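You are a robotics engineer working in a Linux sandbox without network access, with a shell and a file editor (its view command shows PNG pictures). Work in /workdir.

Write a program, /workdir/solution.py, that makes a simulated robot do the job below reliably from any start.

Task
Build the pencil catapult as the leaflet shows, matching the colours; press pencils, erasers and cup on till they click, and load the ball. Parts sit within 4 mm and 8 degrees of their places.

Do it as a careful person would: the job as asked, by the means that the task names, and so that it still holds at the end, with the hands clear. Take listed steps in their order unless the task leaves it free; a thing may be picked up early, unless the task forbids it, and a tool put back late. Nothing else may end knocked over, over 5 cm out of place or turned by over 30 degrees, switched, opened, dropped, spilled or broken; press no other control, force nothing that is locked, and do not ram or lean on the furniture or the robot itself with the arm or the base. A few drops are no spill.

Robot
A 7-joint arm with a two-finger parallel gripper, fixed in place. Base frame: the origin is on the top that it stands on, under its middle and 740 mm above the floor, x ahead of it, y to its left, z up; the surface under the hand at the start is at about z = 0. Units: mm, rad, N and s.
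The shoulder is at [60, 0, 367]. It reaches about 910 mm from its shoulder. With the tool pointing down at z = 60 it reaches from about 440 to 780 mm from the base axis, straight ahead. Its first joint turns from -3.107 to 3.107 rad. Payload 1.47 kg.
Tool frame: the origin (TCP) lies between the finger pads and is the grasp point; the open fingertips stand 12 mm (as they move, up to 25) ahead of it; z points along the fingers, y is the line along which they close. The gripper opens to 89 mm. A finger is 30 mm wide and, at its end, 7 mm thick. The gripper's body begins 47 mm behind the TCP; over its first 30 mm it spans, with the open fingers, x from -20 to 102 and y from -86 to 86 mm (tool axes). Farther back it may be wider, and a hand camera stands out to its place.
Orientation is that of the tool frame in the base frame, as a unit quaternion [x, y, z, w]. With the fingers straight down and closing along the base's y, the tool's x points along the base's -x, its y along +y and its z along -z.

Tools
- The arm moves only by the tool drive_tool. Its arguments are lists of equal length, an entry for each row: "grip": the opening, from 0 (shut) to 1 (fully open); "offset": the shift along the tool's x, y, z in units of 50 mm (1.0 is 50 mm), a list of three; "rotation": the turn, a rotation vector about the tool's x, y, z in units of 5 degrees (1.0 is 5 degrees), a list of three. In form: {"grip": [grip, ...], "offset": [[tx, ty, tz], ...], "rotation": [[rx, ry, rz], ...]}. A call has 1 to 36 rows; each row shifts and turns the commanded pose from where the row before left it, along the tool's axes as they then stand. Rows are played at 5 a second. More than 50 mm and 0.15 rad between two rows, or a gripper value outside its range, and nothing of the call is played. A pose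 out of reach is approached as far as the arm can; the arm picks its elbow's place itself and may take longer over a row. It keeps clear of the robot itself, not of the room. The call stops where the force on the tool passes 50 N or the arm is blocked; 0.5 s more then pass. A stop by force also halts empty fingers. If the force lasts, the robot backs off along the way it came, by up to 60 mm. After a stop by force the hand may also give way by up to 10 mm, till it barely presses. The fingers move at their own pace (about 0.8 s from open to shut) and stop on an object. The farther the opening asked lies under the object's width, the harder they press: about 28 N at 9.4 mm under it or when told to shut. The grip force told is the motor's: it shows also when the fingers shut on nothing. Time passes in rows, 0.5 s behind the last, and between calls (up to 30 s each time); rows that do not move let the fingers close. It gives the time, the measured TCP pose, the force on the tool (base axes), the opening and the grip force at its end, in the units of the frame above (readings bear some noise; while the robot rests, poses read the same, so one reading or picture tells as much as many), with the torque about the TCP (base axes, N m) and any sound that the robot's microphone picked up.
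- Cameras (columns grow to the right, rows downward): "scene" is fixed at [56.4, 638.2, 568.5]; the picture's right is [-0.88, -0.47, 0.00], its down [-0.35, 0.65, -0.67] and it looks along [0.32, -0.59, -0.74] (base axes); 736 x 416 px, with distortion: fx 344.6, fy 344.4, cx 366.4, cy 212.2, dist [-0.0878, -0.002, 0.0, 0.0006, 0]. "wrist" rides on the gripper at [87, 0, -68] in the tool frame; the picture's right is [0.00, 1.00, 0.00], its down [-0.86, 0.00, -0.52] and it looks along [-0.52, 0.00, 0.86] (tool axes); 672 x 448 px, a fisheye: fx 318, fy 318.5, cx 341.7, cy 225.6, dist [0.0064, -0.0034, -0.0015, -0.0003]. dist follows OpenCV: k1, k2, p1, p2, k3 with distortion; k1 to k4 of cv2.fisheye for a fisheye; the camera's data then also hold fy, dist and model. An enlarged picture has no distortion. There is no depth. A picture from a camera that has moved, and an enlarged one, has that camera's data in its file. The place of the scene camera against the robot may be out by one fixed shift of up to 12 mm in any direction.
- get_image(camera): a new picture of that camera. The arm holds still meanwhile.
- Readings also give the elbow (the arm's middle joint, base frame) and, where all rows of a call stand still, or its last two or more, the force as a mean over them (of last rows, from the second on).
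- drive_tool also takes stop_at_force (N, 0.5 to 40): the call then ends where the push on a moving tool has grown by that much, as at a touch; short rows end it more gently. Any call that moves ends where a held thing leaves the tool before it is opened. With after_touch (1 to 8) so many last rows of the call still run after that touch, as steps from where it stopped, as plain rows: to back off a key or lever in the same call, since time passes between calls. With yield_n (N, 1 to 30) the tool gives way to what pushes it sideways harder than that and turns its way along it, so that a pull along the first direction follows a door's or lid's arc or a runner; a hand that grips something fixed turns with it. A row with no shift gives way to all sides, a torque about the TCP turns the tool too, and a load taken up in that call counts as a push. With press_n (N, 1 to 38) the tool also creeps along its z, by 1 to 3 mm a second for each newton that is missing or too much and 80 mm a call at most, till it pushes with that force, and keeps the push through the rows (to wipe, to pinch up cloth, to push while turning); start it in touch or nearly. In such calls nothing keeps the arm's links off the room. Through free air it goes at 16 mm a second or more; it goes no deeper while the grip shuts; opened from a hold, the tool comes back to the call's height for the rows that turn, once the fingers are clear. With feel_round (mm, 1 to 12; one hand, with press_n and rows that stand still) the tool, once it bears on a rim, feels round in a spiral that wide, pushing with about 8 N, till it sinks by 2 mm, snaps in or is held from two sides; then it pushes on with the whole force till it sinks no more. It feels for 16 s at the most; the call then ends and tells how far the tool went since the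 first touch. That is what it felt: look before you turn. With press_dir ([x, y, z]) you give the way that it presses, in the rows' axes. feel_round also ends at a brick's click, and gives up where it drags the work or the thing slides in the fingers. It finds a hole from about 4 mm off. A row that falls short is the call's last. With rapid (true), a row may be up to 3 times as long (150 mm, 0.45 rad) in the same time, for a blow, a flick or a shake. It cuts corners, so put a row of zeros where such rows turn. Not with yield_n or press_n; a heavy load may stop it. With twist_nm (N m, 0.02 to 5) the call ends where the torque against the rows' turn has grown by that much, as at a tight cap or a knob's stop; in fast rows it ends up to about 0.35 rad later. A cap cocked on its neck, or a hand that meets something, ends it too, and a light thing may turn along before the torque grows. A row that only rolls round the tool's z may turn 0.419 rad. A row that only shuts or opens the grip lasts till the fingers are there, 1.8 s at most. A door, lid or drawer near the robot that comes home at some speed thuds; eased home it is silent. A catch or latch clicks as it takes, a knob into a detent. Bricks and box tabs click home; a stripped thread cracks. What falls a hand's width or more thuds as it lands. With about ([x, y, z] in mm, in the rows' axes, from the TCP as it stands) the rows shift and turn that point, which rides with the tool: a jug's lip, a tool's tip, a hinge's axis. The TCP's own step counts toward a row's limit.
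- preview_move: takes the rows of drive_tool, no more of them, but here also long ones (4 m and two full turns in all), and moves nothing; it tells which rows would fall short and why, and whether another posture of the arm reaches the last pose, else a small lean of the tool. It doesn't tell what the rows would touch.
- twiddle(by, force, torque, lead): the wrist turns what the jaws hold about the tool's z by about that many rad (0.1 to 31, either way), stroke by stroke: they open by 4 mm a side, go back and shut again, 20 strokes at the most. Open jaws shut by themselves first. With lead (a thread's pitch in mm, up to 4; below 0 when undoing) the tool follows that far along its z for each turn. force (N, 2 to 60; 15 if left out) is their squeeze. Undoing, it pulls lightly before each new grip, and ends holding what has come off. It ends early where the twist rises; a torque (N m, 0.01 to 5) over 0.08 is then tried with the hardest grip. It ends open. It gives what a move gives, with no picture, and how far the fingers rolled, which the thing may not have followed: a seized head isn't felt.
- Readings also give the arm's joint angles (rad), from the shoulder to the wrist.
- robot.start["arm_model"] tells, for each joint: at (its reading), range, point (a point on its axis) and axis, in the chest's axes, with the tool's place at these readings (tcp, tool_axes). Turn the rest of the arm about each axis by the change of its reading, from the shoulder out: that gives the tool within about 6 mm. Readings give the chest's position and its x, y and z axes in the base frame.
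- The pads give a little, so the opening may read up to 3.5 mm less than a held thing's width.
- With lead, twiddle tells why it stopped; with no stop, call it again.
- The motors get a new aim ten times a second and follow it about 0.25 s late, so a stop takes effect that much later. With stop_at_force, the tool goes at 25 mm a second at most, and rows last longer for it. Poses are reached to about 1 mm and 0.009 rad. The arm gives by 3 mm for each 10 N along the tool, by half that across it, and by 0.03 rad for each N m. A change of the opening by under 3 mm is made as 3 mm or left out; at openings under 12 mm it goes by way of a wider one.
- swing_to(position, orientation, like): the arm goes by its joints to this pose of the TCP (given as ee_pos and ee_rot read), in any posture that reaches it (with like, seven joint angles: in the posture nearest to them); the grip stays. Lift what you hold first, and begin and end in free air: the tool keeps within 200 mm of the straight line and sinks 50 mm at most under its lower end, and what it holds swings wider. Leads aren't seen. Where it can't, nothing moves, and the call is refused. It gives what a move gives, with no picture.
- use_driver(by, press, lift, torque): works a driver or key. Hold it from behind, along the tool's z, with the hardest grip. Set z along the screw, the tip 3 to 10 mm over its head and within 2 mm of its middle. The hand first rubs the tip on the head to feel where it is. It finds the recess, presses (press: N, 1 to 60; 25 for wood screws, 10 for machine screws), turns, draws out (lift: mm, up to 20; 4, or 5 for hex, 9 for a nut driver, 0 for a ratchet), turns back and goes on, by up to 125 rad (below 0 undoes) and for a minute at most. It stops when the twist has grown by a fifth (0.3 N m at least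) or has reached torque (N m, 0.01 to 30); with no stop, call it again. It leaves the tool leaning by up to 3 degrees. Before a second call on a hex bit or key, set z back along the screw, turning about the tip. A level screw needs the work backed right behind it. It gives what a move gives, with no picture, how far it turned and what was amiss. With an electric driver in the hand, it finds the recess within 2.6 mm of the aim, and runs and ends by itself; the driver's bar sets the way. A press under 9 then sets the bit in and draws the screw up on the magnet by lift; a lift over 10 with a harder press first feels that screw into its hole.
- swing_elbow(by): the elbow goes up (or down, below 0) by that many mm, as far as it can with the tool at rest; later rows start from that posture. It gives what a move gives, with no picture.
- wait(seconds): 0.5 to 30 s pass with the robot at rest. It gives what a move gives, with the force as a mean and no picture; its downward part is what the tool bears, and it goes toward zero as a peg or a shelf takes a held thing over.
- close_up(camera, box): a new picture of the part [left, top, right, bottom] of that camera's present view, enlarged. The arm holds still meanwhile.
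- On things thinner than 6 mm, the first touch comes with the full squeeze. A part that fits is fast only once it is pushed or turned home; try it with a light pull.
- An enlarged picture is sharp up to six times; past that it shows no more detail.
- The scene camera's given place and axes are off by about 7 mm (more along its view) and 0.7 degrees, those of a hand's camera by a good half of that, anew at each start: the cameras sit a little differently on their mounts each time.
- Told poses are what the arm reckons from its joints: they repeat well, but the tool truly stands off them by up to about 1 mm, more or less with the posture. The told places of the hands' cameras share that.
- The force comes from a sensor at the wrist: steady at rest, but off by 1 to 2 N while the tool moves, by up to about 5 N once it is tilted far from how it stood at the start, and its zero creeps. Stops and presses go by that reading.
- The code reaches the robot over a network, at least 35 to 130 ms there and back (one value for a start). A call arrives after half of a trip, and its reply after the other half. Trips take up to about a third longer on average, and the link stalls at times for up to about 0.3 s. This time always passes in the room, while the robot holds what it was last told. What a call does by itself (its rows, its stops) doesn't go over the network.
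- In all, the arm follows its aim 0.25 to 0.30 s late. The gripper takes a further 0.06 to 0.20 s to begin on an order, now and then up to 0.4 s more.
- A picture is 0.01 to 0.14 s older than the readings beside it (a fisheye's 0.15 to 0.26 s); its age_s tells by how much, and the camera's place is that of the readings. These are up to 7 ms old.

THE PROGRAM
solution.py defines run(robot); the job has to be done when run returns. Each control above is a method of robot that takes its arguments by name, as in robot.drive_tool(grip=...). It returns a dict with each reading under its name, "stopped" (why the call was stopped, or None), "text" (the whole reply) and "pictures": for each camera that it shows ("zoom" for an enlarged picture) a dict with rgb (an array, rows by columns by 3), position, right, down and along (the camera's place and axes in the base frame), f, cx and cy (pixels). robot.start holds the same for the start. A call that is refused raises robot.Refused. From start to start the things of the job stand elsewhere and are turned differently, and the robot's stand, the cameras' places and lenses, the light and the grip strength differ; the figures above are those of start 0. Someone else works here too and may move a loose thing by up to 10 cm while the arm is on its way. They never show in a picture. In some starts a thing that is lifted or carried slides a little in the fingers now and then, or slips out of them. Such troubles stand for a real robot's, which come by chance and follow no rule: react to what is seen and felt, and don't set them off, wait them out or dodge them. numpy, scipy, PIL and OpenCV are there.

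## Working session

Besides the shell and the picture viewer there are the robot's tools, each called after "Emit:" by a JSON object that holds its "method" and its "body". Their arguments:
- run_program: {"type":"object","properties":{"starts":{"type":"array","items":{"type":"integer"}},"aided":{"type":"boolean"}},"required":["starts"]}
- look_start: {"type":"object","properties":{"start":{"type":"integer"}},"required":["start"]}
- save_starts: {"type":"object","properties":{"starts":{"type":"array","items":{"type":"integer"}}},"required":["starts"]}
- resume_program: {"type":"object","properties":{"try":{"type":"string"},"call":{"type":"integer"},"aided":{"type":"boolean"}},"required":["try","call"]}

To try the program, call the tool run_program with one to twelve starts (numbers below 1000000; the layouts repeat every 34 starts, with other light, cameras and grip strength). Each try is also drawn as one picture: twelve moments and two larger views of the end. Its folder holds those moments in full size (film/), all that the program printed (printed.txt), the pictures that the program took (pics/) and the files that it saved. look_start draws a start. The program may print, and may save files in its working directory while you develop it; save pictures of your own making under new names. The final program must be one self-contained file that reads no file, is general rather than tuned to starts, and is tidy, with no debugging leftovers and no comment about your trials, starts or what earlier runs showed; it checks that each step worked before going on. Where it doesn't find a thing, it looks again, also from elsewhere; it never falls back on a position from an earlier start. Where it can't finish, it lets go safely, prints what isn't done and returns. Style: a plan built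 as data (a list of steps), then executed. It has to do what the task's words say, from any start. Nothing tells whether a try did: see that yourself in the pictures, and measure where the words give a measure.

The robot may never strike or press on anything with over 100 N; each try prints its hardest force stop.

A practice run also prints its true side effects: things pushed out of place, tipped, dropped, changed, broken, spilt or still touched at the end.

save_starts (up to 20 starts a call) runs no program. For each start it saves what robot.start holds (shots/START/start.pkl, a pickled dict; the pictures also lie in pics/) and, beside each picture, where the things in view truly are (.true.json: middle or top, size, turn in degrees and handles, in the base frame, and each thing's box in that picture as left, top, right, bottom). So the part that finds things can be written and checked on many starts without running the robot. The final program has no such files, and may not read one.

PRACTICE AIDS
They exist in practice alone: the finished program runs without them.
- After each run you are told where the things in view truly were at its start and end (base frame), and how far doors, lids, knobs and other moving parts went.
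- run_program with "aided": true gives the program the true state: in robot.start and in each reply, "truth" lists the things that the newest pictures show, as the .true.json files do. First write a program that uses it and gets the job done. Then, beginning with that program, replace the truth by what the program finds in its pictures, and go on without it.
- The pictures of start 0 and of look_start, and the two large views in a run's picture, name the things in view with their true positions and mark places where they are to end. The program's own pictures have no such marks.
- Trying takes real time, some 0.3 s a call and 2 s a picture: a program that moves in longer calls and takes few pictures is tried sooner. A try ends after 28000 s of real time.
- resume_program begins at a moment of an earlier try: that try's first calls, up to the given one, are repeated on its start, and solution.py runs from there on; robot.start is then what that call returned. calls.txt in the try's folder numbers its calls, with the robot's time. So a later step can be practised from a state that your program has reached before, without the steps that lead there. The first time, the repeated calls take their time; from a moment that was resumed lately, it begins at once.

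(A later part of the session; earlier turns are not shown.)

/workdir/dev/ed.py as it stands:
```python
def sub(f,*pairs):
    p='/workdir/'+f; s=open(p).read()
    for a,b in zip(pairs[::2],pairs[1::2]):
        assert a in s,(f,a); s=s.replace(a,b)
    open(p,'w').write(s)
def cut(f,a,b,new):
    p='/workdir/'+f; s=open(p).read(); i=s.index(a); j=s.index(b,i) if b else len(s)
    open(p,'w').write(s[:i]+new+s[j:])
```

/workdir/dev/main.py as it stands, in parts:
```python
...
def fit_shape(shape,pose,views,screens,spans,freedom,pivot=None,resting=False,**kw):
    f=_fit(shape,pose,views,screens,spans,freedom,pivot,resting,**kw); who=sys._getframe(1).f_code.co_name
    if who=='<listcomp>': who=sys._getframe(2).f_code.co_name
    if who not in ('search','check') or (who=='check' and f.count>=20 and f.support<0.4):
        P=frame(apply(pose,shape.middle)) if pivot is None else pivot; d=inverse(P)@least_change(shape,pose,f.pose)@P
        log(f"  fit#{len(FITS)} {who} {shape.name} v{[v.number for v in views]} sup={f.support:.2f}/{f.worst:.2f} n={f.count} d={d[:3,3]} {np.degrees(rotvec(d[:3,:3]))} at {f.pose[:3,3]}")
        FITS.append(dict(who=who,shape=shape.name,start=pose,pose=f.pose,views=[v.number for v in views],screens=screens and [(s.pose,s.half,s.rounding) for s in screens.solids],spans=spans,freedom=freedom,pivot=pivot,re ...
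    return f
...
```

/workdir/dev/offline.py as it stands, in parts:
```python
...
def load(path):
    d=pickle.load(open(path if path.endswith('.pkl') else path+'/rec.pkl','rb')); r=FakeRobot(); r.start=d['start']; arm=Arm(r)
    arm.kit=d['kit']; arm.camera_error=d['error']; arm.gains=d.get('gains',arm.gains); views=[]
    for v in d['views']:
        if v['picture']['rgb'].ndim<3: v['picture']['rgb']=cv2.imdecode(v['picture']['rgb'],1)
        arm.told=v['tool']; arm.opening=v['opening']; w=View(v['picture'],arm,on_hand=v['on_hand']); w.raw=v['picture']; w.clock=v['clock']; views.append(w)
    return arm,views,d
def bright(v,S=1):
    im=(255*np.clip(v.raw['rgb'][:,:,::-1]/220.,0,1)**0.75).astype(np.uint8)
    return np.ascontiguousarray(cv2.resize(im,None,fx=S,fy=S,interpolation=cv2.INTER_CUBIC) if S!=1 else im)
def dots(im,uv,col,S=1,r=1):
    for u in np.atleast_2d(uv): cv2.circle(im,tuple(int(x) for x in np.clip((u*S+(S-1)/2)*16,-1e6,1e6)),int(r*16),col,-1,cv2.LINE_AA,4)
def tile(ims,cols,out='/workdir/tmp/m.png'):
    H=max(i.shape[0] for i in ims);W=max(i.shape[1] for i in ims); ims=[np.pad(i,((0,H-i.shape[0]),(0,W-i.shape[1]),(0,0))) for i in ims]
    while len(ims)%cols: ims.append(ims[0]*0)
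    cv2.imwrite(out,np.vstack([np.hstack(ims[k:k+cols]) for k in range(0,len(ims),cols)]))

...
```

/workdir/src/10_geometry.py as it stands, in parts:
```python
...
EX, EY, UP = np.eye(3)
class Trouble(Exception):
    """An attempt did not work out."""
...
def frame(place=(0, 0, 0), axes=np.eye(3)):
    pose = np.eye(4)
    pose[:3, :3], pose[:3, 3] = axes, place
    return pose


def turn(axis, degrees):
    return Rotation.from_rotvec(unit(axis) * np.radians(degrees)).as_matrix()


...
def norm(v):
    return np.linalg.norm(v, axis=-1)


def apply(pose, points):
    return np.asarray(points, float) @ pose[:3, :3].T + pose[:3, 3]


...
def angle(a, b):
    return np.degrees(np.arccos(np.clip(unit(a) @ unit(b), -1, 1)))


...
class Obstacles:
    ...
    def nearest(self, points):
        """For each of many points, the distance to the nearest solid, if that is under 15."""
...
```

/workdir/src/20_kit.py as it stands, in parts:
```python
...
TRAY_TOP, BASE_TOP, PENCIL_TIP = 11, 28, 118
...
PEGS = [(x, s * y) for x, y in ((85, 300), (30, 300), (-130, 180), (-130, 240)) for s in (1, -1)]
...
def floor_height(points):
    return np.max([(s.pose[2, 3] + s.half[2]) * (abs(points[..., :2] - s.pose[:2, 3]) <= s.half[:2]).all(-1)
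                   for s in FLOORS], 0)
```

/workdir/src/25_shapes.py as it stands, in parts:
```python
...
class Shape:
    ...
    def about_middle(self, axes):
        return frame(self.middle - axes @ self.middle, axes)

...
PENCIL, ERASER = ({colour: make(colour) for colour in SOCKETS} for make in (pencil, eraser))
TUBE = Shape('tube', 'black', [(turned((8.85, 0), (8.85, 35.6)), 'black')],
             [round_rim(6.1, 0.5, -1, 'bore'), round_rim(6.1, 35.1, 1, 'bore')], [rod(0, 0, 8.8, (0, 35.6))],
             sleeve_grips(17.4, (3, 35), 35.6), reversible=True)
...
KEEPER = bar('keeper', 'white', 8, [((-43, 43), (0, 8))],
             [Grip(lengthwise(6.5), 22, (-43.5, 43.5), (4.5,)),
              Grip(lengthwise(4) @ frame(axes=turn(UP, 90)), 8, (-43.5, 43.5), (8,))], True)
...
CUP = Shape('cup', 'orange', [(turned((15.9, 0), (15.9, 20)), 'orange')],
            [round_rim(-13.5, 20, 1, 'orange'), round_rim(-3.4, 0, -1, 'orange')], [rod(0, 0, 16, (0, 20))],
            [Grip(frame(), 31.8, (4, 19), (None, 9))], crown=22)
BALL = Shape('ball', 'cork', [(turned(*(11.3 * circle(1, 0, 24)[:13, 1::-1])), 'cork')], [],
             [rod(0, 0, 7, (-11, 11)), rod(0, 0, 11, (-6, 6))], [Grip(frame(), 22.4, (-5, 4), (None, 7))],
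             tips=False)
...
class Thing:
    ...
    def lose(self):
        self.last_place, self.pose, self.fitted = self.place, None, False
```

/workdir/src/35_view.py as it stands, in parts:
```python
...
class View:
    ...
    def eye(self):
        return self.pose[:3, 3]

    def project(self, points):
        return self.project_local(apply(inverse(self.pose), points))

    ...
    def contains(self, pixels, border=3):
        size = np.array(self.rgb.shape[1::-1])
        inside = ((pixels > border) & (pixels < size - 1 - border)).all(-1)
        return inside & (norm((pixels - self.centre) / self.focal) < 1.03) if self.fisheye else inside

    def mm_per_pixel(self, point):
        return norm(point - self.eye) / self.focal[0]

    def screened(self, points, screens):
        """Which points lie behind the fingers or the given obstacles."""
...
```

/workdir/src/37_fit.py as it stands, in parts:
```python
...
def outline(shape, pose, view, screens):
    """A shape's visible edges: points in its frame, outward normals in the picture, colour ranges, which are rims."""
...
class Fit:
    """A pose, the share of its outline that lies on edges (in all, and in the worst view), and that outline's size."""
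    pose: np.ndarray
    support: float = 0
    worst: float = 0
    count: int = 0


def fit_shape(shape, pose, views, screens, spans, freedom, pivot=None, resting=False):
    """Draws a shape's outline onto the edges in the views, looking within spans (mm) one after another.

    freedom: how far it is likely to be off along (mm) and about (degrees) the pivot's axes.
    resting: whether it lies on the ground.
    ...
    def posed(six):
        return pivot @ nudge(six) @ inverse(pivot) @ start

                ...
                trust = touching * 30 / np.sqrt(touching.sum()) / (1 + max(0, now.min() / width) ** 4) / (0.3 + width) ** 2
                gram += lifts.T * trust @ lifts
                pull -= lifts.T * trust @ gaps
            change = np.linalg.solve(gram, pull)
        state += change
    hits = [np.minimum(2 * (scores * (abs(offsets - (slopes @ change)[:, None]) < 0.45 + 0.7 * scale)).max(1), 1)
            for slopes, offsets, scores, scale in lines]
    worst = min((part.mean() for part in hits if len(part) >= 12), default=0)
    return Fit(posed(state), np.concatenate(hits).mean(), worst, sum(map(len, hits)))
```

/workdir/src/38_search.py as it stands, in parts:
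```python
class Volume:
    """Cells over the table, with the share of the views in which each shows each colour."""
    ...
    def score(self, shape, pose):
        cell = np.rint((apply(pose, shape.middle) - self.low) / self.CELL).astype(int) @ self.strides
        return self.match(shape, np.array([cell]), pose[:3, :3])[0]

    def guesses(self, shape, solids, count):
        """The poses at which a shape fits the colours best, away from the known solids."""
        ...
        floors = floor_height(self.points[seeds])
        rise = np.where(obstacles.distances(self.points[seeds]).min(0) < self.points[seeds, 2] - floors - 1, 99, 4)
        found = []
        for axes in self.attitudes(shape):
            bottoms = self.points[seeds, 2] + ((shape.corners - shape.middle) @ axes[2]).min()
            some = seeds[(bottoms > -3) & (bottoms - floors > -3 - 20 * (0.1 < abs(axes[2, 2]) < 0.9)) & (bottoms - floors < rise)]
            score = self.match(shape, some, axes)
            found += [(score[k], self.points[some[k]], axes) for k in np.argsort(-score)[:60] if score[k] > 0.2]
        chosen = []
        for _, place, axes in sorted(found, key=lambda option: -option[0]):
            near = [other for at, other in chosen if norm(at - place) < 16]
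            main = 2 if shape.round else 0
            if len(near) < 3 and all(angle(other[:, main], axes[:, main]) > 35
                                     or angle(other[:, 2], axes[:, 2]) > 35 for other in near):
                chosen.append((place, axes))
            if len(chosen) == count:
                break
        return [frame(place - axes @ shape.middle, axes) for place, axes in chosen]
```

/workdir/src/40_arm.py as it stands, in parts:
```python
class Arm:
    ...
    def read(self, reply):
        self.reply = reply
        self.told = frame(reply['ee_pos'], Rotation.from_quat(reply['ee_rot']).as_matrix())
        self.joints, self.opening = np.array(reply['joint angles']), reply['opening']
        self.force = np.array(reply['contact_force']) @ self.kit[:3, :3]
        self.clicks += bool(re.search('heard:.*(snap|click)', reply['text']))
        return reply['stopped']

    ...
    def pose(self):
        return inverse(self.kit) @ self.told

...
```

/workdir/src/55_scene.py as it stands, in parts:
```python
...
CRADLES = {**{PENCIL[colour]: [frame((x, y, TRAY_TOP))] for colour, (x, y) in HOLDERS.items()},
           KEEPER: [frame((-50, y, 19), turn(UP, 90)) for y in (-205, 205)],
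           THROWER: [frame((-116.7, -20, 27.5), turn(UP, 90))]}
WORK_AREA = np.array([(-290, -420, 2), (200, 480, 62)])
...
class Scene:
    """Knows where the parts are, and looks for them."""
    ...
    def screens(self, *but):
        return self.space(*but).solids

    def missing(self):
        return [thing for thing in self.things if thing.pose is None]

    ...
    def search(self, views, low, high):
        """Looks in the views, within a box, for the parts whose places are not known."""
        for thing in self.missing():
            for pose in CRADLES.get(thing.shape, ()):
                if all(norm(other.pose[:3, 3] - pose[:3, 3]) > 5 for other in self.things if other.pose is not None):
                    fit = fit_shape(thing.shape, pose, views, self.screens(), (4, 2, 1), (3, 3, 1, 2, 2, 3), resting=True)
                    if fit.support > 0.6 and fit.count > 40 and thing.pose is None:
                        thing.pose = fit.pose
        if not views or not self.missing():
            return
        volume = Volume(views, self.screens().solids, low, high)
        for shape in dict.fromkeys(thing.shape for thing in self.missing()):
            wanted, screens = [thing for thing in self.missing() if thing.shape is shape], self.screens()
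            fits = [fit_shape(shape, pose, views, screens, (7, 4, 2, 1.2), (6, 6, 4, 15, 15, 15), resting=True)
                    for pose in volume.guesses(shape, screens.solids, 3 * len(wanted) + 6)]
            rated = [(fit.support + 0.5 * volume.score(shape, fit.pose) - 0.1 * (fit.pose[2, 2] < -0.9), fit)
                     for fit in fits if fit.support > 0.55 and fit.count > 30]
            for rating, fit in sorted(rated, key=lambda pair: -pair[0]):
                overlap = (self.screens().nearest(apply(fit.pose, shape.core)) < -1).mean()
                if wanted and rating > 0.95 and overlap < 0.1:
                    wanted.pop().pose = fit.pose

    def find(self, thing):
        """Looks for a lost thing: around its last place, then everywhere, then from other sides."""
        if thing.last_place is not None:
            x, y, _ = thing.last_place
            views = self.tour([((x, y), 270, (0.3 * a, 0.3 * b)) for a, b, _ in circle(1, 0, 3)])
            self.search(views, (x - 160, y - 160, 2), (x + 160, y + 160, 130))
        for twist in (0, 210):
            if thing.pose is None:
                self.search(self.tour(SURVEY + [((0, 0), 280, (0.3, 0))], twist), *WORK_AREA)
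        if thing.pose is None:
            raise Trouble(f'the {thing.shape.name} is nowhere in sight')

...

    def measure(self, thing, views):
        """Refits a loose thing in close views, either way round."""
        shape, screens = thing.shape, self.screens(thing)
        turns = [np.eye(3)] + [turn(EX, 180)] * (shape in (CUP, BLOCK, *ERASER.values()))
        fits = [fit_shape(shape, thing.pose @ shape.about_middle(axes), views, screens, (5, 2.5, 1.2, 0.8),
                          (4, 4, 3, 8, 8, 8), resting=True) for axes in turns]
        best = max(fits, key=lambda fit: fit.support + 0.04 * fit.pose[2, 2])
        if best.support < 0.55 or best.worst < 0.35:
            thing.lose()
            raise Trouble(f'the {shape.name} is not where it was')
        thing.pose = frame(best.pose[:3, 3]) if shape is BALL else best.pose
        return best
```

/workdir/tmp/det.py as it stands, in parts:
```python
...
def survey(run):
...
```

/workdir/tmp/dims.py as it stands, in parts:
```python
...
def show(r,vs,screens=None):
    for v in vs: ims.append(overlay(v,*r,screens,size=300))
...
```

View /workdir/tmp/m.png

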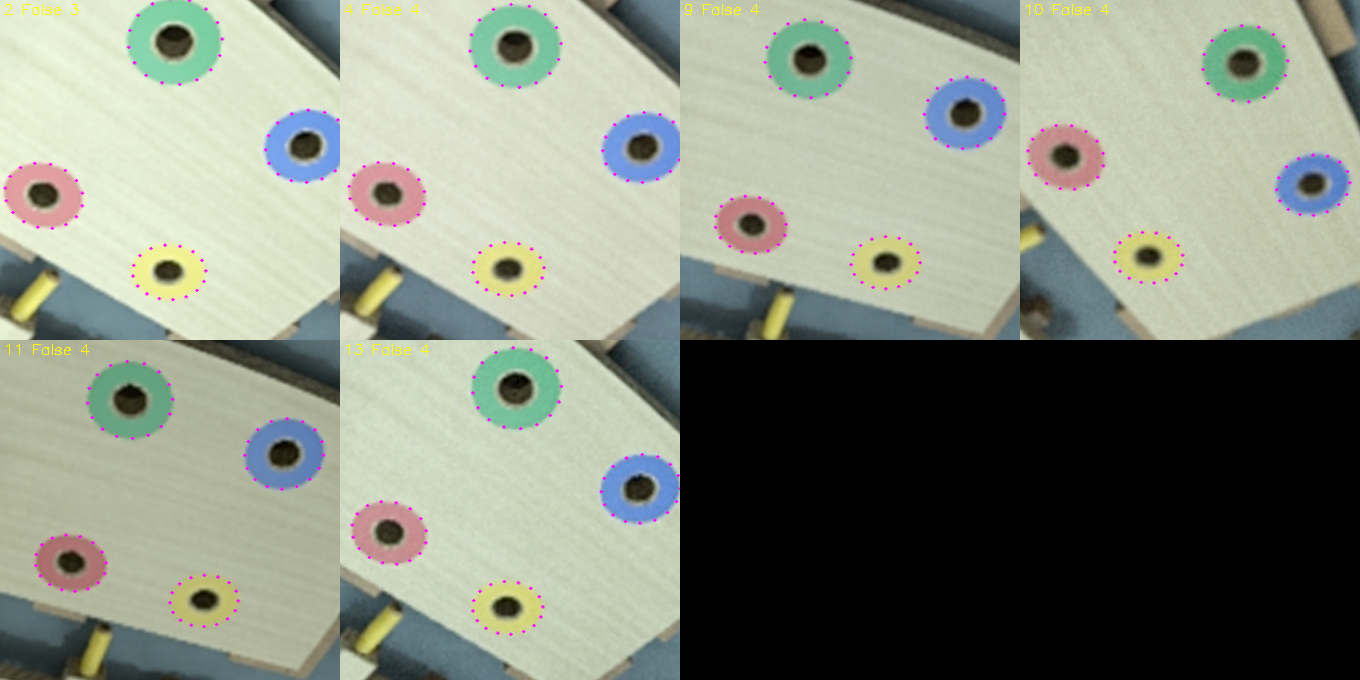

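```bash
cd /workdir; sed -i "s/t.get('middle',t.get('top'))/t['centre']/" dev/detect.py; export OMP_NUM_THREADS=1; (python3 dev/detect.py 0 1 2 3 4 5 6 > tmp/a.txt 2>&1 &  python3 dev/detect.py 7 8 9 10 11 12 13 > tmp/b.txt 2>&1; wait); cat tmp/a.txt tmp/b.txt | cut -c1-400
```

```text
0 12s T16 miss1 [] miss2 [] [] ODD ['cup[-36. 331.  30.]z-0.43']
1 12s T16 miss1 ['cup'] miss2 ['cup'] [] ODD []
2 13s T16 miss1 [] miss2 [] [] ODD ['cup[-70. 333.  21.]z-1.00', 'tube[  12. -366.   20.]z0.85']
3 19s T16 miss1 ['tube', 'tube'] miss2 ['tube'] ['tube@[-89. 192.  29.] e=204.1', 'ball@[ -27. -372.   11.] e=2.5', 'green eraser@[-182.  172.   13.] e=7.4'] ODD ['green eraser[-175.  171.   16.]z0.49', 'tube[  83. -365.   20.]z0.59']
4 12s T16 miss1 [] miss2 [] ['yellow eraser@[-137.  281.   19.] e=2.6', 'green eraser@[-138.  204.   19.] e=3.0'] ODD ['block[111.  85.  20.]z-1.00']
5 12s T16 miss1 [] miss2 [] [] ODD []
6 12s T16 miss1 [] miss2 [] [] ODD ['cup[ 27. 221.  21.]z-1.00', 'blue eraser[-130. -181.   31.]z0.98']
7 12s T16 miss1 [] miss2 [] [] ODD []
8 20s T16 miss1 ['cup'] miss2 [] [] ODD []
9 12s T16 miss1 [] miss2 [] ['green eraser@[-130.  179.   30.] e=4.1'] ODD ['green eraser[-128.  176.   31.]z0.83', 'tube[  65. -366.   20.]z0.62']
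10 19s T16 miss1 ['tube'] miss2 [] ['tube@[ -66. -300.   29.] e=2.8'] ODD ['block[115.  48.  20.]z-1.00']
11 13s T16 miss1 [] miss2 [] ['tube@[-12. 346.  29.] e=8.4', 'green eraser@[-131.  180.   30.] e=4.8'] ODD ['cup[138. 330.  17.]z0.80', 'green eraser[-128.  176.   31.]z0.80', 'tube[-10. 353.  25.]z0.95']
12 12s T16 miss1 [] miss2 [] ['tube@[ 149. -223.    8.] e=2.7'] ODD []
13 19s T16 miss1 ['tube'] miss2 [] ['tube@[ 24. 330.  28.] e=4.5', 'tube@[ -95. -348.   28.] e=3.9'] ODD ['tube[  37. -365.   20.]z0.68']
```

```bash
cd /workdir; cat > dev/show.py <<'E'
__name__='x'; exec(open('/workdir/dev/detect.py').read())
# show.py start:x,y ...   crops of the best survey views around a place, with the detected things
ims=[]; N=int(os.environ.get('N',3)); S=int(os.environ.get('S',200)); cache={}
for a in sys.argv[1:]:
    s,xy=a.split(':'); s=int(s); p=np.array([*map(float,xy.split(',')),20.])
    if s not in cache: cache[s]=survey(s)
    arm,views,d=cache[s]; scene=Scene(arm); det=pickle.load(open(f'/workdir/tmp/det{s}.pkl','rb'))
    for t,q in zip(scene.things,det['things']): t.pose=q
    near=[t for t in scene.things if t.pose is not None and norm(t.place-p)<30]
    vs=sorted([v for v in views if v.contains(v.project(p),20) and not v.screened(p[None]+12*UP,None)[0]],key=lambda v:norm(v.eye-p))[:N]
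    for k in range(N):
        if k>=len(vs): ims.append(np.zeros((S,S,3),np.uint8)); continue
        v=vs[k]; half=float(os.environ.get('R',36))/v.mm_per_pixel(p); mid=v.project(p); sc=S/2/half; M=np.array([[sc,0,S/2-mid[0]*sc],[0,sc,S/2-mid[1]*sc]])
        im=cv2.warpAffine(bright(v),M,(S,S),flags=cv2.INTER_CUBIC)
        for t in near:
            pts=outline(t.shape,t.pose,v,None)[0]
            if len(pts): dots(im,v.project(apply(t.pose,pts))*sc+M[:,2],(255,0,255),r=0.8)
        cv2.putText(im,f'{a} v{views.index(v)}',(2,11),0,0.38,(0,255,255)); ims.append(im)
tile(ims,int(os.environ.get('C',6)))
E
python3 dev/show.py 0:-36,331 1:-103,192 2:-70,333 6:27,221 11:138,330 2:12,-366 3:83,-365 3:-89,192 3:-182,172 9:-130,179 11:-12,346 13:24,330 4:111,85 6:-130,-181; for s in 0 2 6 11 3 9 13; do python3 - <<E
__name__='x'; exec(open('/workdir/dev/detect.py').read())
print($s,[(n,m.tolist(),t.get('tilt')) for n,m,t in truth($s) if t.get('tilt') not in (None,90,0)])
E
done
```

```text
0 []
2 [('tube', [345.0, -70.0, 21.0], 48)]
6 []
11 []
3 [('tube', [417.0, -169.0, 22.0], 51), ('green eraser', [151.0, 367.0, 13.0], 121)]
9 [('tube', [397.0, -69.0, 22.0], 50)]
13 [('tube', [371.0, -120.0, 22.0], 47), ('ball', [472.0, -113.0, 11.0], 38)]
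```

View /workdir/tmp/m.png

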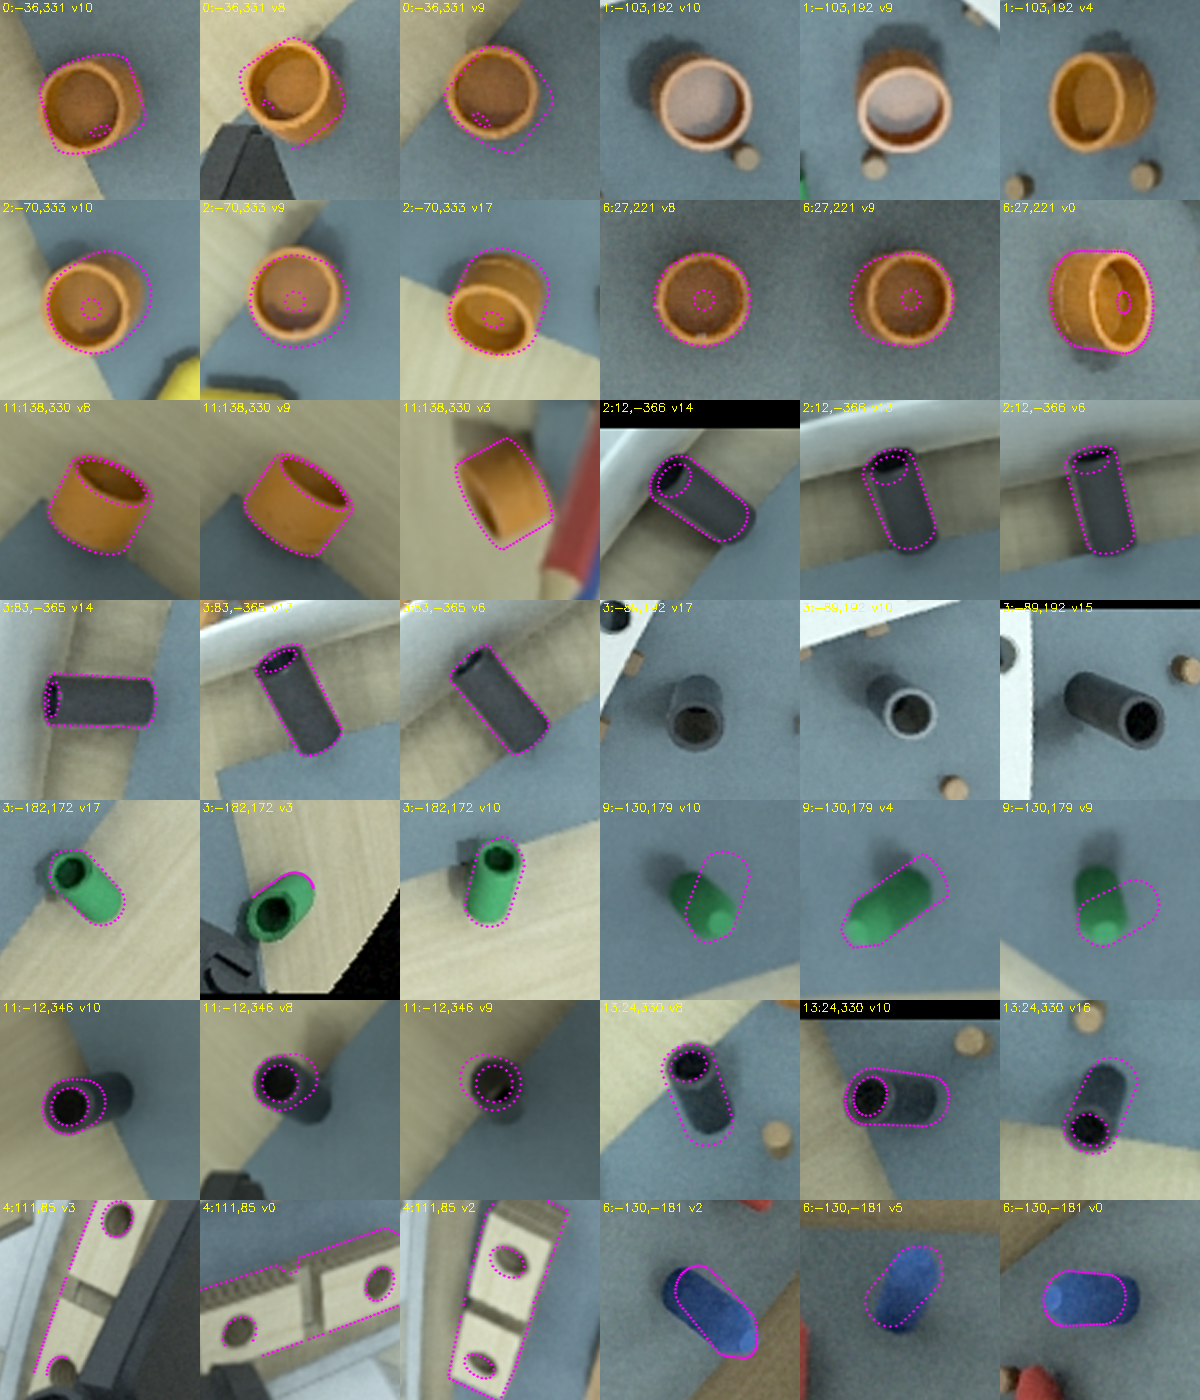

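```bash
cd /workdir; cat > tmp/d.py <<'E'
__name__='x'; exec(open('/workdir/dev/detect.py').read())
cases=[(0,CUP,(-39,331,11)),(1,CUP,(-103,192,11)),(2,CUP,(-70,335,11)),(6,CUP,(27,221,11)),(3,TUBE,(-89,192,11)),(11,TUBE,(-12,346,11)),(13,TUBE,(24,330,11)),(13,TUBE,(-95,-348,11)),(10,TUBE,(-66,-300,11)),(9,ERASER['green'],(-130,180,11))]
for s,shape,p in cases:
    arm,views,d=survey(s); views=views[:11]; scene=Scene(arm); scr=scene.screens(); p=np.array(p,float)
    vol=Volume(views,scr.solids,p-(60,60,9),p+(60,60,51))
    def rep(tag,pose):
        f=fit_shape(shape,pose,views,scr,(7,4,2,1.2),(6,6,4,15,15,15),resting=True); g=fit_shape(shape,pose,views,scr,(3,2,1.2),(3,3,2,4,4,4),resting=True)
        print(f'   {tag} {apply(pose,shape.middle).round()} z{pose[2,2]:.2f} vol {vol.score(shape,pose):.2f} -> {apply(f.pose,shape.middle).round()} z{f.pose[2,2]:.2f} sup {f.support:.2f} n{f.count} vol {vol.score(shape,f.pose):.2f} | {apply(g.pose,shape.middle).round()} z{g.pose[2,2]:.2f} sup {g.support:.2f}')
    print(s,shape.name); rep('true',frame(p))
    for g in vol.guesses(shape,scr.solids,3): rep('guess',g)
E
python3 tmp/d.py
```

```text
0 cup
   true [-39. 331.  21.] z1.00 vol 0.70 -> [-36. 334.  21.] z1.00 sup 0.96 n475 vol 0.78 | [-36. 334.  21.] z1.00 sup 0.96
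   guess [-36. 334.  26.] z0.00 vol 0.88 -> [-36. 330.  29.] z0.23 sup 0.59 n374 vol 0.77 | [-35. 330.  28.] z0.16 sup 0.62
   guess [-33. 331.  26.] z-0.77 vol 0.86 -> [-36. 331.  28.] z-0.86 sup 0.60 n309 vol 0.77 | [-35. 332.  27.] z-0.90 sup 0.63
   guess [-36. 337.  23.] z-0.77 vol 0.85 -> [-36. 332.  29.] z-0.81 sup 0.66 n327 vol 0.77 | [-36. 332.  28.] z-0.81 sup 0.68
1 cup
   true [-103.  192.   21.] z1.00 vol 0.42 -> [-103.  191.   21.] z1.00 sup 0.76 n521 vol 0.42 | [-103.  191.   21.] z1.00 sup 0.76
   guess [-100.  189.   20.] z-0.77 vol 0.45 -> [-102.  186.   30.] z-0.51 sup 0.47 n327 vol 0.39 | [-102.  190.   25.] z-0.59 sup 0.58
   guess [-100.  186.   23.] z0.77 vol 0.44 -> [-103.  190.   24.] z0.98 sup 0.63 n522 vol 0.36 | [-102.  184.   29.] z0.77 sup 0.44
   guess [-103.  180.   26.] z-0.37 vol 0.42 -> [-102.  186.   27.] z-0.00 sup 0.52 n374 vol 0.38 | [-102.  184.   29.] z-0.20 sup 0.47
2 cup
   true [-70. 335.  21.] z1.00 vol 0.73 -> [-69. 335.  21.] z1.00 sup 0.87 n469 vol 0.75 | [-69. 335.  21.] z1.00 sup 0.88
   guess [-70. 338.  23.] z0.77 vol 0.82 -> [-69. 335.  21.] z1.00 sup 0.87 n467 vol 0.78 | [-69. 335.  24.] z0.97 sup 0.66
   guess [-67. 335.  23.] z-0.37 vol 0.81 -> [-69. 332.  30.] z-0.49 sup 0.59 n309 vol 0.70 | [-69. 332.  30.] z-0.45 sup 0.59
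   guess [-70. 338.  23.] z0.77 vol 0.81 -> [-70. 335.  21.] z1.00 sup 0.86 n464 vol 0.76 | [-72. 333.  29.] z0.72 sup 0.52
6 cup
   true [ 27. 221.  21.] z1.00 vol 0.84 -> [ 27. 221.  21.] z1.00 sup 0.97 n510 vol 0.83 | [ 27. 221.  21.] z1.00 sup 0.97
   guess [ 27. 221.  26.] z-0.37 vol 0.85 -> [ 26. 223.  29.] z-0.28 sup 0.55 n317 vol 0.72 | [ 26. 223.  29.] z-0.31 sup 0.56
   guess [ 27. 221.  20.] z1.00 vol 0.84 -> [ 27. 221.  21.] z1.00 sup 0.97 n510 vol 0.83 | [ 27. 221.  21.] z1.00 sup 0.97
   guess [ 27. 224.  23.] z-1.00 vol 0.84 -> [ 27. 221.  21.] z-1.00 sup 0.93 n352 vol 0.82 | [ 27. 221.  21.] z-1.00 sup 0.93
3 tube
   true [-89. 192.  29.] z1.00 vol 0.54 -> [-89. 193.  29.] z1.00 sup 0.75 n342 vol 0.52 | [-89. 193.  29.] z1.00 sup 0.77
   guess [-89. 192.  32.] z1.00 vol 0.58 -> [-89. 193.  29.] z1.00 sup 0.77 n343 vol 0.55 | [-89. 193.  29.] z1.00 sup 0.77
   guess [-92. 192.  29.] z0.77 vol 0.51 -> [-86. 193.  31.] z0.88 sup 0.35 n331 vol 0.42 | [-88. 194.  31.] z0.84 sup 0.34
   guess [-89. 192.  26.] z0.77 vol 0.50 -> [-89. 193.  29.] z1.00 sup 0.77 n342 vol 0.59 | [-88. 191.  30.] z0.76 sup 0.45
11 tube
   true [-12. 346.  29.] z1.00 vol 0.72 -> [-11. 346.  29.] z1.00 sup 0.87 n310 vol 0.76 | [-11. 346.  29.] z1.00 sup 0.89
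   guess [-12. 346.  32.] z1.00 vol 0.77 -> [-11. 346.  29.] z1.00 sup 0.88 n310 vol 0.77 | [-11. 346.  29.] z1.00 sup 0.89
   guess [ -9. 352.  17.] z0.77 vol 0.75 -> [-10. 350.  22.] z0.66 sup 0.52 n289 vol 0.67 | [-10. 351.  21.] z0.69 sup 0.53
   guess [ -9. 352.  17.] z0.77 vol 0.73 -> [-10. 349.  24.] z0.71 sup 0.54 n294 vol 0.71 | [-12. 352.  19.] z0.76 sup 0.43
13 tube
   true [ 24. 330.  29.] z1.00 vol 0.64 -> [ 23. 329.  29.] z1.00 sup 0.80 n326 vol 0.70 | [ 24. 329.  29.] z1.00 sup 0.80
   guess [ 30. 336.  26.] z0.77 vol 0.77 -> [ 26. 334.  31.] z0.92 sup 0.66 n290 vol 0.62 | [ 24. 331.  30.] z0.74 sup 0.57
   guess [ 24. 327.  47.] z0.77 vol 0.74 -> [ 26. 334.  31.] z0.93 sup 0.65 n290 vol 0.69 | [ 23. 329.  45.] z0.89 sup 0.47
   guess [ 27. 333.  26.] z1.00 vol 0.71 -> [ 24. 329.  29.] z1.00 sup 0.80 n329 vol 0.59 | [ 24. 329.  29.] z1.00 sup 0.80
13 tube
   true [ -95. -348.   29.] z1.00 vol 0.57 -> [ -95. -348.   29.] z1.00 sup 0.82 n419 vol 0.62 | [ -95. -348.   29.] z1.00 sup 0.84
   guess [ -95. -348.   26.] z0.77 vol 0.60 -> [ -94. -345.   30.] z0.99 sup 0.72 n406 vol 0.51 | [ -93. -342.   31.] z0.90 sup 0.67
   guess [ -95. -348.   20.] z0.77 vol 0.59 -> [ -95. -352.   21.] z0.80 sup 0.48 n374 vol 0.42 | [ -94. -350.   23.] z0.79 sup 0.49
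   guess [ -95. -348.   32.] z1.00 vol 0.58 -> [ -94. -348.   29.] z1.00 sup 0.81 n419 vol 0.63 | [ -95. -348.   29.] z1.00 sup 0.82
10 tube
   true [ -66. -300.   29.] z1.00 vol 0.68 -> [ -65. -299.   29.] z1.00 sup 0.79 n478 vol 0.75 | [ -65. -299.   29.] z1.00 sup 0.81
   guess [ -66. -300.   32.] z1.00 vol 0.68 -> [ -64. -298.   29.] z1.00 sup 0.78 n477 vol 0.64 | [ -65. -299.   29.] z1.00 sup 0.79
   guess [ -66. -300.   32.] z0.77 vol 0.65 -> [ -66. -310.   30.] z0.71 sup 0.56 n528 vol 0.44 | [ -65. -306.   30.] z0.77 sup 0.54
   guess [ -63. -300.   29.] z0.77 vol 0.63 -> [ -64. -295.   30.] z0.97 sup 0.66 n547 vol 0.58 | [ -64. -296.   30.] z0.73 sup 0.54
9 green eraser
   true [-130.  180.   29.] z1.00 vol 0.63 -> [-130.  180.   29.] z1.00 sup 1.00 n328 vol 0.61 | [-130.  180.   29.] z1.00 sup 1.00
   guess [-130.  180.   32.] z-1.00 vol 0.77 -> [-128.  178.   30.] z-0.97 sup 0.67 n398 vol 0.71 | [-129.  178.   30.] z-0.98 sup 0.67
   guess [-130.  180.   32.] z0.77 vol 0.73 -> [-130.  180.   29.] z1.00 sup 1.00 n327 vol 0.61 | [-128.  176.   31.] z0.83 sup 0.72
   guess [-127.  177.   32.] z-0.77 vol 0.73 -> [-128.  177.   30.] z-0.96 sup 0.67 n401 vol 0.71 | [-129.  178.   29.] z-0.76 sup 0.62
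```

```bash
cd /workdir; cat > tmp/e.py <<'E'
exec(open('dev/ed.py').read())
sub('src/37_fit.py','''    return Fit(posed(state), np.concatenate(hits).mean(), worst, sum(map(len, hits)))
''','''    return Fit(posed(state), np.concatenate(hits).mean(), worst, sum(map(len, hits)))


def grounded(shape, place, axes):
    """The pose in which a shape with these axes rests on the floor, with its middle over a place."""
    height = floor_height(place) - ((shape.corners - shape.middle) @ axes[2]).min()
    return frame((*place[:2], height) - axes @ shape.middle, axes)


def fit_loose(shape, pose, views, screens, good):
    """Fits a loose part near a pose, either way round, and in other attitudes too unless its support is good."""
    def best(poses):
        fits = [fit_shape(shape, start, views, screens, (7, 4, 2, 1.2, 0.8), (6, 6, 4, 15, 15, 15), resting=True)
                for start in poses]
        return max(fits, key=lambda fit: fit.merit(shape))

    def both_ways(pose):
        return [pose, pose @ shape.about_middle(turn(EX, 180))][:2 - shape.reversible]

    fit = best(both_ways(pose))
    if fit.support >= good or shape is BALL:
        return fit
    place = apply(fit.pose, shape.middle)
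    if shape.round:
        leans = [turn(UP, yaw) @ turn(EY, lean) for yaw in range(0, 360, 45) for lean in (50, 90, 130)[:3 - shape.reversible]]
        others = [grounded(shape, place, np.eye(3))] + [frame(place - axes @ shape.middle, axes) for axes in leans]
    else:
        level = turn(UP, np.degrees(np.arctan2(fit.pose[1, 0], fit.pose[0, 0])))
        others = [grounded(shape, place, level @ turn(EX, roll)) for roll in (0, 90, 180, 270)]
    return best(both_ways(best([fit.pose] + others).pose))
''','''    count: int = 0
''','''    count: int = 0

    def merit(self, shape):
        """The support, with a little favour for the right way up."""
        up = abs(self.pose[2, 2]) if shape.reversible else self.pose[2, 2]
        return self.support + 0.04 * (np.sign(up) if abs(up) > 0.97 else 0)
''')
cut('src/38_search.py',"        chosen = []\n",None,'''        chosen = []
        for _, place, axes in sorted(found, key=lambda option: -option[0]):
            near = [other for at, other in chosen if norm(at - place) < 16]
            main = 2 if shape.round else 0
            if len(near) < 2 and all(angle(other[:, main], axes[:, main]) > 35
                                     or angle(other[:, 2], axes[:, 2]) > 35 for other in near):
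                chosen.append((place, axes))
            if len(chosen) == count:
                break
        standing = [grounded(shape, place, np.eye(3)) for place, axes in chosen if shape.round and axes[2, 2] < 1]
        return [frame(place - axes @ shape.middle, axes) for place, axes in chosen] + standing


''')
cut('src/55_scene.py',"            wanted, screens = [","    def find(",'''            wanted, screens = [thing for thing in self.missing() if thing.shape is shape], self.screens()

            def rating(fit):
                return fit.merit(shape) + 0.5 * volume.score(shape, fit.pose)

            def has_room(fit):
                return (self.screens().nearest(apply(fit.pose, shape.core)) < -1).mean() < 0.1

            fits = [fit_shape(shape, pose, views, screens, (7, 4, 2, 1.2), (6, 6, 4, 15, 15, 15), resting=True)
                    for pose in volume.guesses(shape, screens.solids, 4 * len(wanted) + 6)]
            for fit in sorted(fits, key=rating, reverse=True):
                if wanted and fit.count > 30 and rating(fit) > 0.85 and has_room(fit):
                    fit = fit_loose(shape, fit.pose, views, screens, 0.86)
                    if fit.support > 0.62 and rating(fit) > 0.97 and has_room(fit):
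                        wanted.pop().pose = frame(fit.pose[:3, 3]) if shape is BALL else fit.pose

''')
cut('src/55_scene.py',"    def measure(",None,'''    def measure(self, thing, views):
        """Refits a loose thing in close views."""
        shape = thing.shape
        fit = fit_loose(shape, thing.pose, views, self.screens(thing), 0.8)
        if fit.support < 0.62 or fit.worst < 0.35:
            thing.lose()
            raise Trouble(f'the {shape.name} is not where it was')
        thing.pose = frame(fit.pose[:3, 3]) if shape is BALL else fit.pose


''')
sub('src/55_scene.py','''           KEEPER: [frame''','''           **{shape: [frame((x, y, TRAY_TOP)) for x, y in PEGS if (x > 0) == (shape is TUBE)]
              for shape in (TUBE, *ERASER.values())},
           KEEPER: [frame''',"fit.support > 0.6 and fit.count > 40 and","fit.support > 0.7 and fit.count > 40 and")
sub('dev/detect.py',"    odd=[","    sup={x:fit_shape(x.shape,x.pose,views[:11],scene.screens(x),(1.2,),(.3,.3,.3,1,1,1)).support for x in scene.things if x.pose is not None}; out+=[f'LOW {x.shape.name}{x.place.round()}{u:.2f}' for x,u in sup.items() if u<0.76]\n    odd=[")
E
python3 tmp/e.py; export OMP_NUM_THREADS=1; (python3 dev/detect.py 0 1 2 3 4 5 6 > tmp/a.txt 2>&1 &  python3 dev/detect.py 7 8 9 10 11 12 13 > tmp/b.txt 2>&1; wait); cat tmp/a.txt tmp/b.txt | cut -c1-400
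```

```text
0 23s T16 miss1 [] miss2 [] [] ODD []
1 28s T16 miss1 [] miss2 [] [] ODD []
2 27s T16 miss1 [] miss2 [] ['LOW tube[  12. -365.   20.]0.65'] ODD ['tube[  12. -365.   20.]z0.62']
3 27s T16 miss1 [] miss2 [] ['ball@[ -27. -372.   11.] e=2.6', 'green eraser@[-182.  172.   13.] e=7.4'] ODD ['green eraser[-175.  171.   16.]z0.49', 'tube[  83. -365.   20.]z0.61']
4 30s T16 miss1 [] miss2 [] ['yellow eraser@[-137.  281.   19.] e=2.6', 'green eraser@[-138.  204.   19.] e=3.0'] ODD []
5 28s T16 miss1 [] miss2 [] [] ODD []
6 23s T16 miss1 [] miss2 [] [] ODD []
7 26s T16 miss1 [] miss2 [] [] ODD []
8 24s T16 miss1 [] miss2 [] [] ODD []
9 25s T16 miss1 [] miss2 [] ['LOW tube[  65. -366.   20.]0.73'] ODD ['cup[ 20. 362.  17.]z0.87', 'tube[  65. -366.   20.]z0.61']
10 42s T16 miss1 ['blue pencil', 'tube'] miss2 ['tube'] ['tube@[ -66. -300.   29.] e=184.5', 'LOW tube[ 118. -283.   29.]0.70'] ODD []
11 24s T16 miss1 [] miss2 [] [] ODD ['cup[138. 330.  17.]z-0.83']
12 25s T16 miss1 ['blue pencil'] miss2 ['blue pencil'] ['tube@[ 149. -223.    8.] e=2.7'] ODD []
13 48s T16 miss1 ['tube'] miss2 [] ['LOW tube[  37. -365.   20.]0.62', 'LOW tube[-45. 332.  29.]0.74'] ODD ['tube[  37. -365.   20.]z0.68']
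```

```bash
cd /workdir; cat > tmp/d.py <<'E'
__name__='x'; exec(open('/workdir/dev/detect.py').read())
for s in (10,12,5,13):
    arm,views,d=survey(s); views=views[:11]; scene=Scene(arm); scr=scene.screens()
    out=[]
    for shape,poses in CRADLES.items():
        for p in poses:
            f=fit_shape(shape,p,views,scr,(4,2,1),(3,3,1,2,2,3),resting=True)
            if f.support>0.3 or shape in PENCIL.values(): out.append(f'{shape.name} {f.support:.2f} n{f.count}')
    print(s,out)
    if s in (10,13):
        vol=Volume(views,scr.solids,*WORK_AREA)
        for g in vol.guesses(TUBE,scr.solids,22):
            f=fit_shape(TUBE,g,views,scr,(7,4,2,1.2),(6,6,4,15,15,15),resting=True); print(f'  {apply(g,TUBE.middle).round()} {vol.score(TUBE,g):.2f} {f.support:.2f}',end='')
        print()
E
python3 tmp/d.py; python3 dev/show.py 10:95,240 12:95,240 10:-66,-300 13:37,-365
```

```text
10 ['blue pencil 0.70 n270', 'green pencil 0.84 n253', 'yellow pencil 0.94 n268', 'red pencil 0.95 n315', 'keeper 0.92 n999', 'keeper 0.96 n726', 'throwing arm 0.93 n1399']
  [-53. 372.  11.] 0.81 0.80  [-50. 372.   8.] 0.80 0.79  [-50. 354.  50.] 0.72 0.41  [-53. 357.  20.] 0.70 0.50  [121. 330.  29.] 0.69 0.71  [-53. 360.  23.] 0.69 0.66  [-50. 351.  41.] 0.69 0.55  [ -65. -297.   32.] 0.68 0.79  [ -65. -300.   35.] 0.68 0.55  [121. 327.  32.] 0.64 0.57  [130. 333.  17.] 0.61 0.40  [-224. -213.   47.] 0.60 0.38  [-50. 366.  38.] 0.59 0.43  [-215. -201.   56.] 0.58 0.49  [-239. -213.   44.] 0.56 0.35  [-104.    3.   17.] 0.54 0.35  [ -71. -303.   20.] 0.54 0.35  [-242. -210.   44.] 0.53 0.25  [-50. 354.   8.] 0.52 0.28  [133. 336.  17.] 0.50 0.46  [-221. -213.   44.] 0.50 0.43  [ 124. -288.   14.] 0.50 0.17  [-53. 372.  18.] 0.65 0.50  [-50. 372.  18.] 0.77 0.53  [-50. 354.  18.] 0.54 0.48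  [-53. 357.  18.] 0.66 0.44  [-53. 360.  18.] 0.73 0.54  [ -65. -300.   29.] 0.68 0.78  [121. 327.  29.] 0.60 0.72  [130. 333.  18.] 0.36 0.40  [-224. -213.   18.] -0.02 0.10  [-50. 366.  18.] 0.72 0.53  [-215. -201.   18.] -0.02 0.07  [-239. -213.   18.] -0.01 0.12  [-104.    3.   29.] 0.35 0.16  [ -71. -303.   29.] 0.49 0.79  [-242. -210.   18.] -0.00 0.13  [-50. 354.  18.] 0.54 0.48  [133. 336.  18.] 0.38 0.46  [-221. -213.   18.] -0.01 0.12  [ 124. -288.   29.] 0.31 0.42
12 ['blue pencil 0.70 n266', 'green pencil 0.90 n296', 'yellow pencil 0.97 n256', 'red pencil 0.96 n302', 'keeper 0.97 n1046', 'keeper 0.97 n835', 'throwing arm 0.95 n1386']
5 ['blue pencil 0.83 n302', 'green pencil 0.73 n178', 'yellow pencil 0.97 n184', 'red pencil 0.96 n360', 'keeper 0.98 n771', 'keeper 0.99 n838', 'throwing arm 0.96 n1339']
13 ['blue pencil 0.83 n259', 'green pencil 0.72 n177', 'yellow pencil 0.97 n188', 'red pencil 0.93 n352', 'green eraser 0.93 n339', 'keeper 0.96 n750', 'keeper 0.95 n789', 'throwing arm 0.95 n1329']
  [ 31. 339.  26.] 0.74 0.64  [ 28. 333.  23.] 0.74 0.55  [ 22. 324.  50.] 0.74 0.49  [-44. 342.  26.] 0.70 0.61  [  40. -366.    8.] 0.68 0.51  [  37. -372.   17.] 0.67 0.58  [-44. 336.  26.] 0.66 0.72  [  40. -375.   23.] 0.62 0.36  [ -92. -345.   29.] 0.61 0.73  [ 19. 318.  53.] 0.61 0.51  [  37. -354.   23.] 0.60 0.54  [ -98. -351.   17.] 0.59 0.49  [ 22. 324.  32.] 0.58 0.72  [-101. -354.   17.] 0.56 0.42  [ -95. -345.   32.] 0.55 0.81  [-218. -114.   50.] 0.54 0.40  [  37. -360.   29.] 0.54 0.53  [-254. -105.   35.] 0.53 0.54  [-47. 351.  20.] 0.52 0.35  [ 31. 348.  17.] 0.52 0.35  [-230. -114.   44.] 0.52 0.38  [-215. -105.   56.] 0.52 0.37  [ 31. 339.  29.] 0.56 0.53  [ 28. 333.  29.] 0.64 0.80  [ 22. 324.  29.] 0.45 0.81  [-44. 342.  29.] 0.57 0.70  [  40.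 -366.   18.] 0.59 0.59  [  40. -375.   18.] 0.61 0.58  [ -92. -345.   29.] 0.47 0.83  [ 19. 318.  29.] 0.27 0.62  [ -98. -351.   18.] 0.42 0.69  [ 22. 324.  29.] 0.45 0.81  [-101. -354.   18.] 0.48 0.71  [-218. -114.   18.] -0.07 0.06  [  37. -360.   18.] 0.61 0.56  [-254. -105.   18.] -0.09 0.13  [-47. 351.  18.] 0.30 0.24  [ 31. 348.  29.] 0.22 0.23  [-230. -114.   18.] -0.05 0.33  [-215. -105.   18.] -0.01 0.06
```

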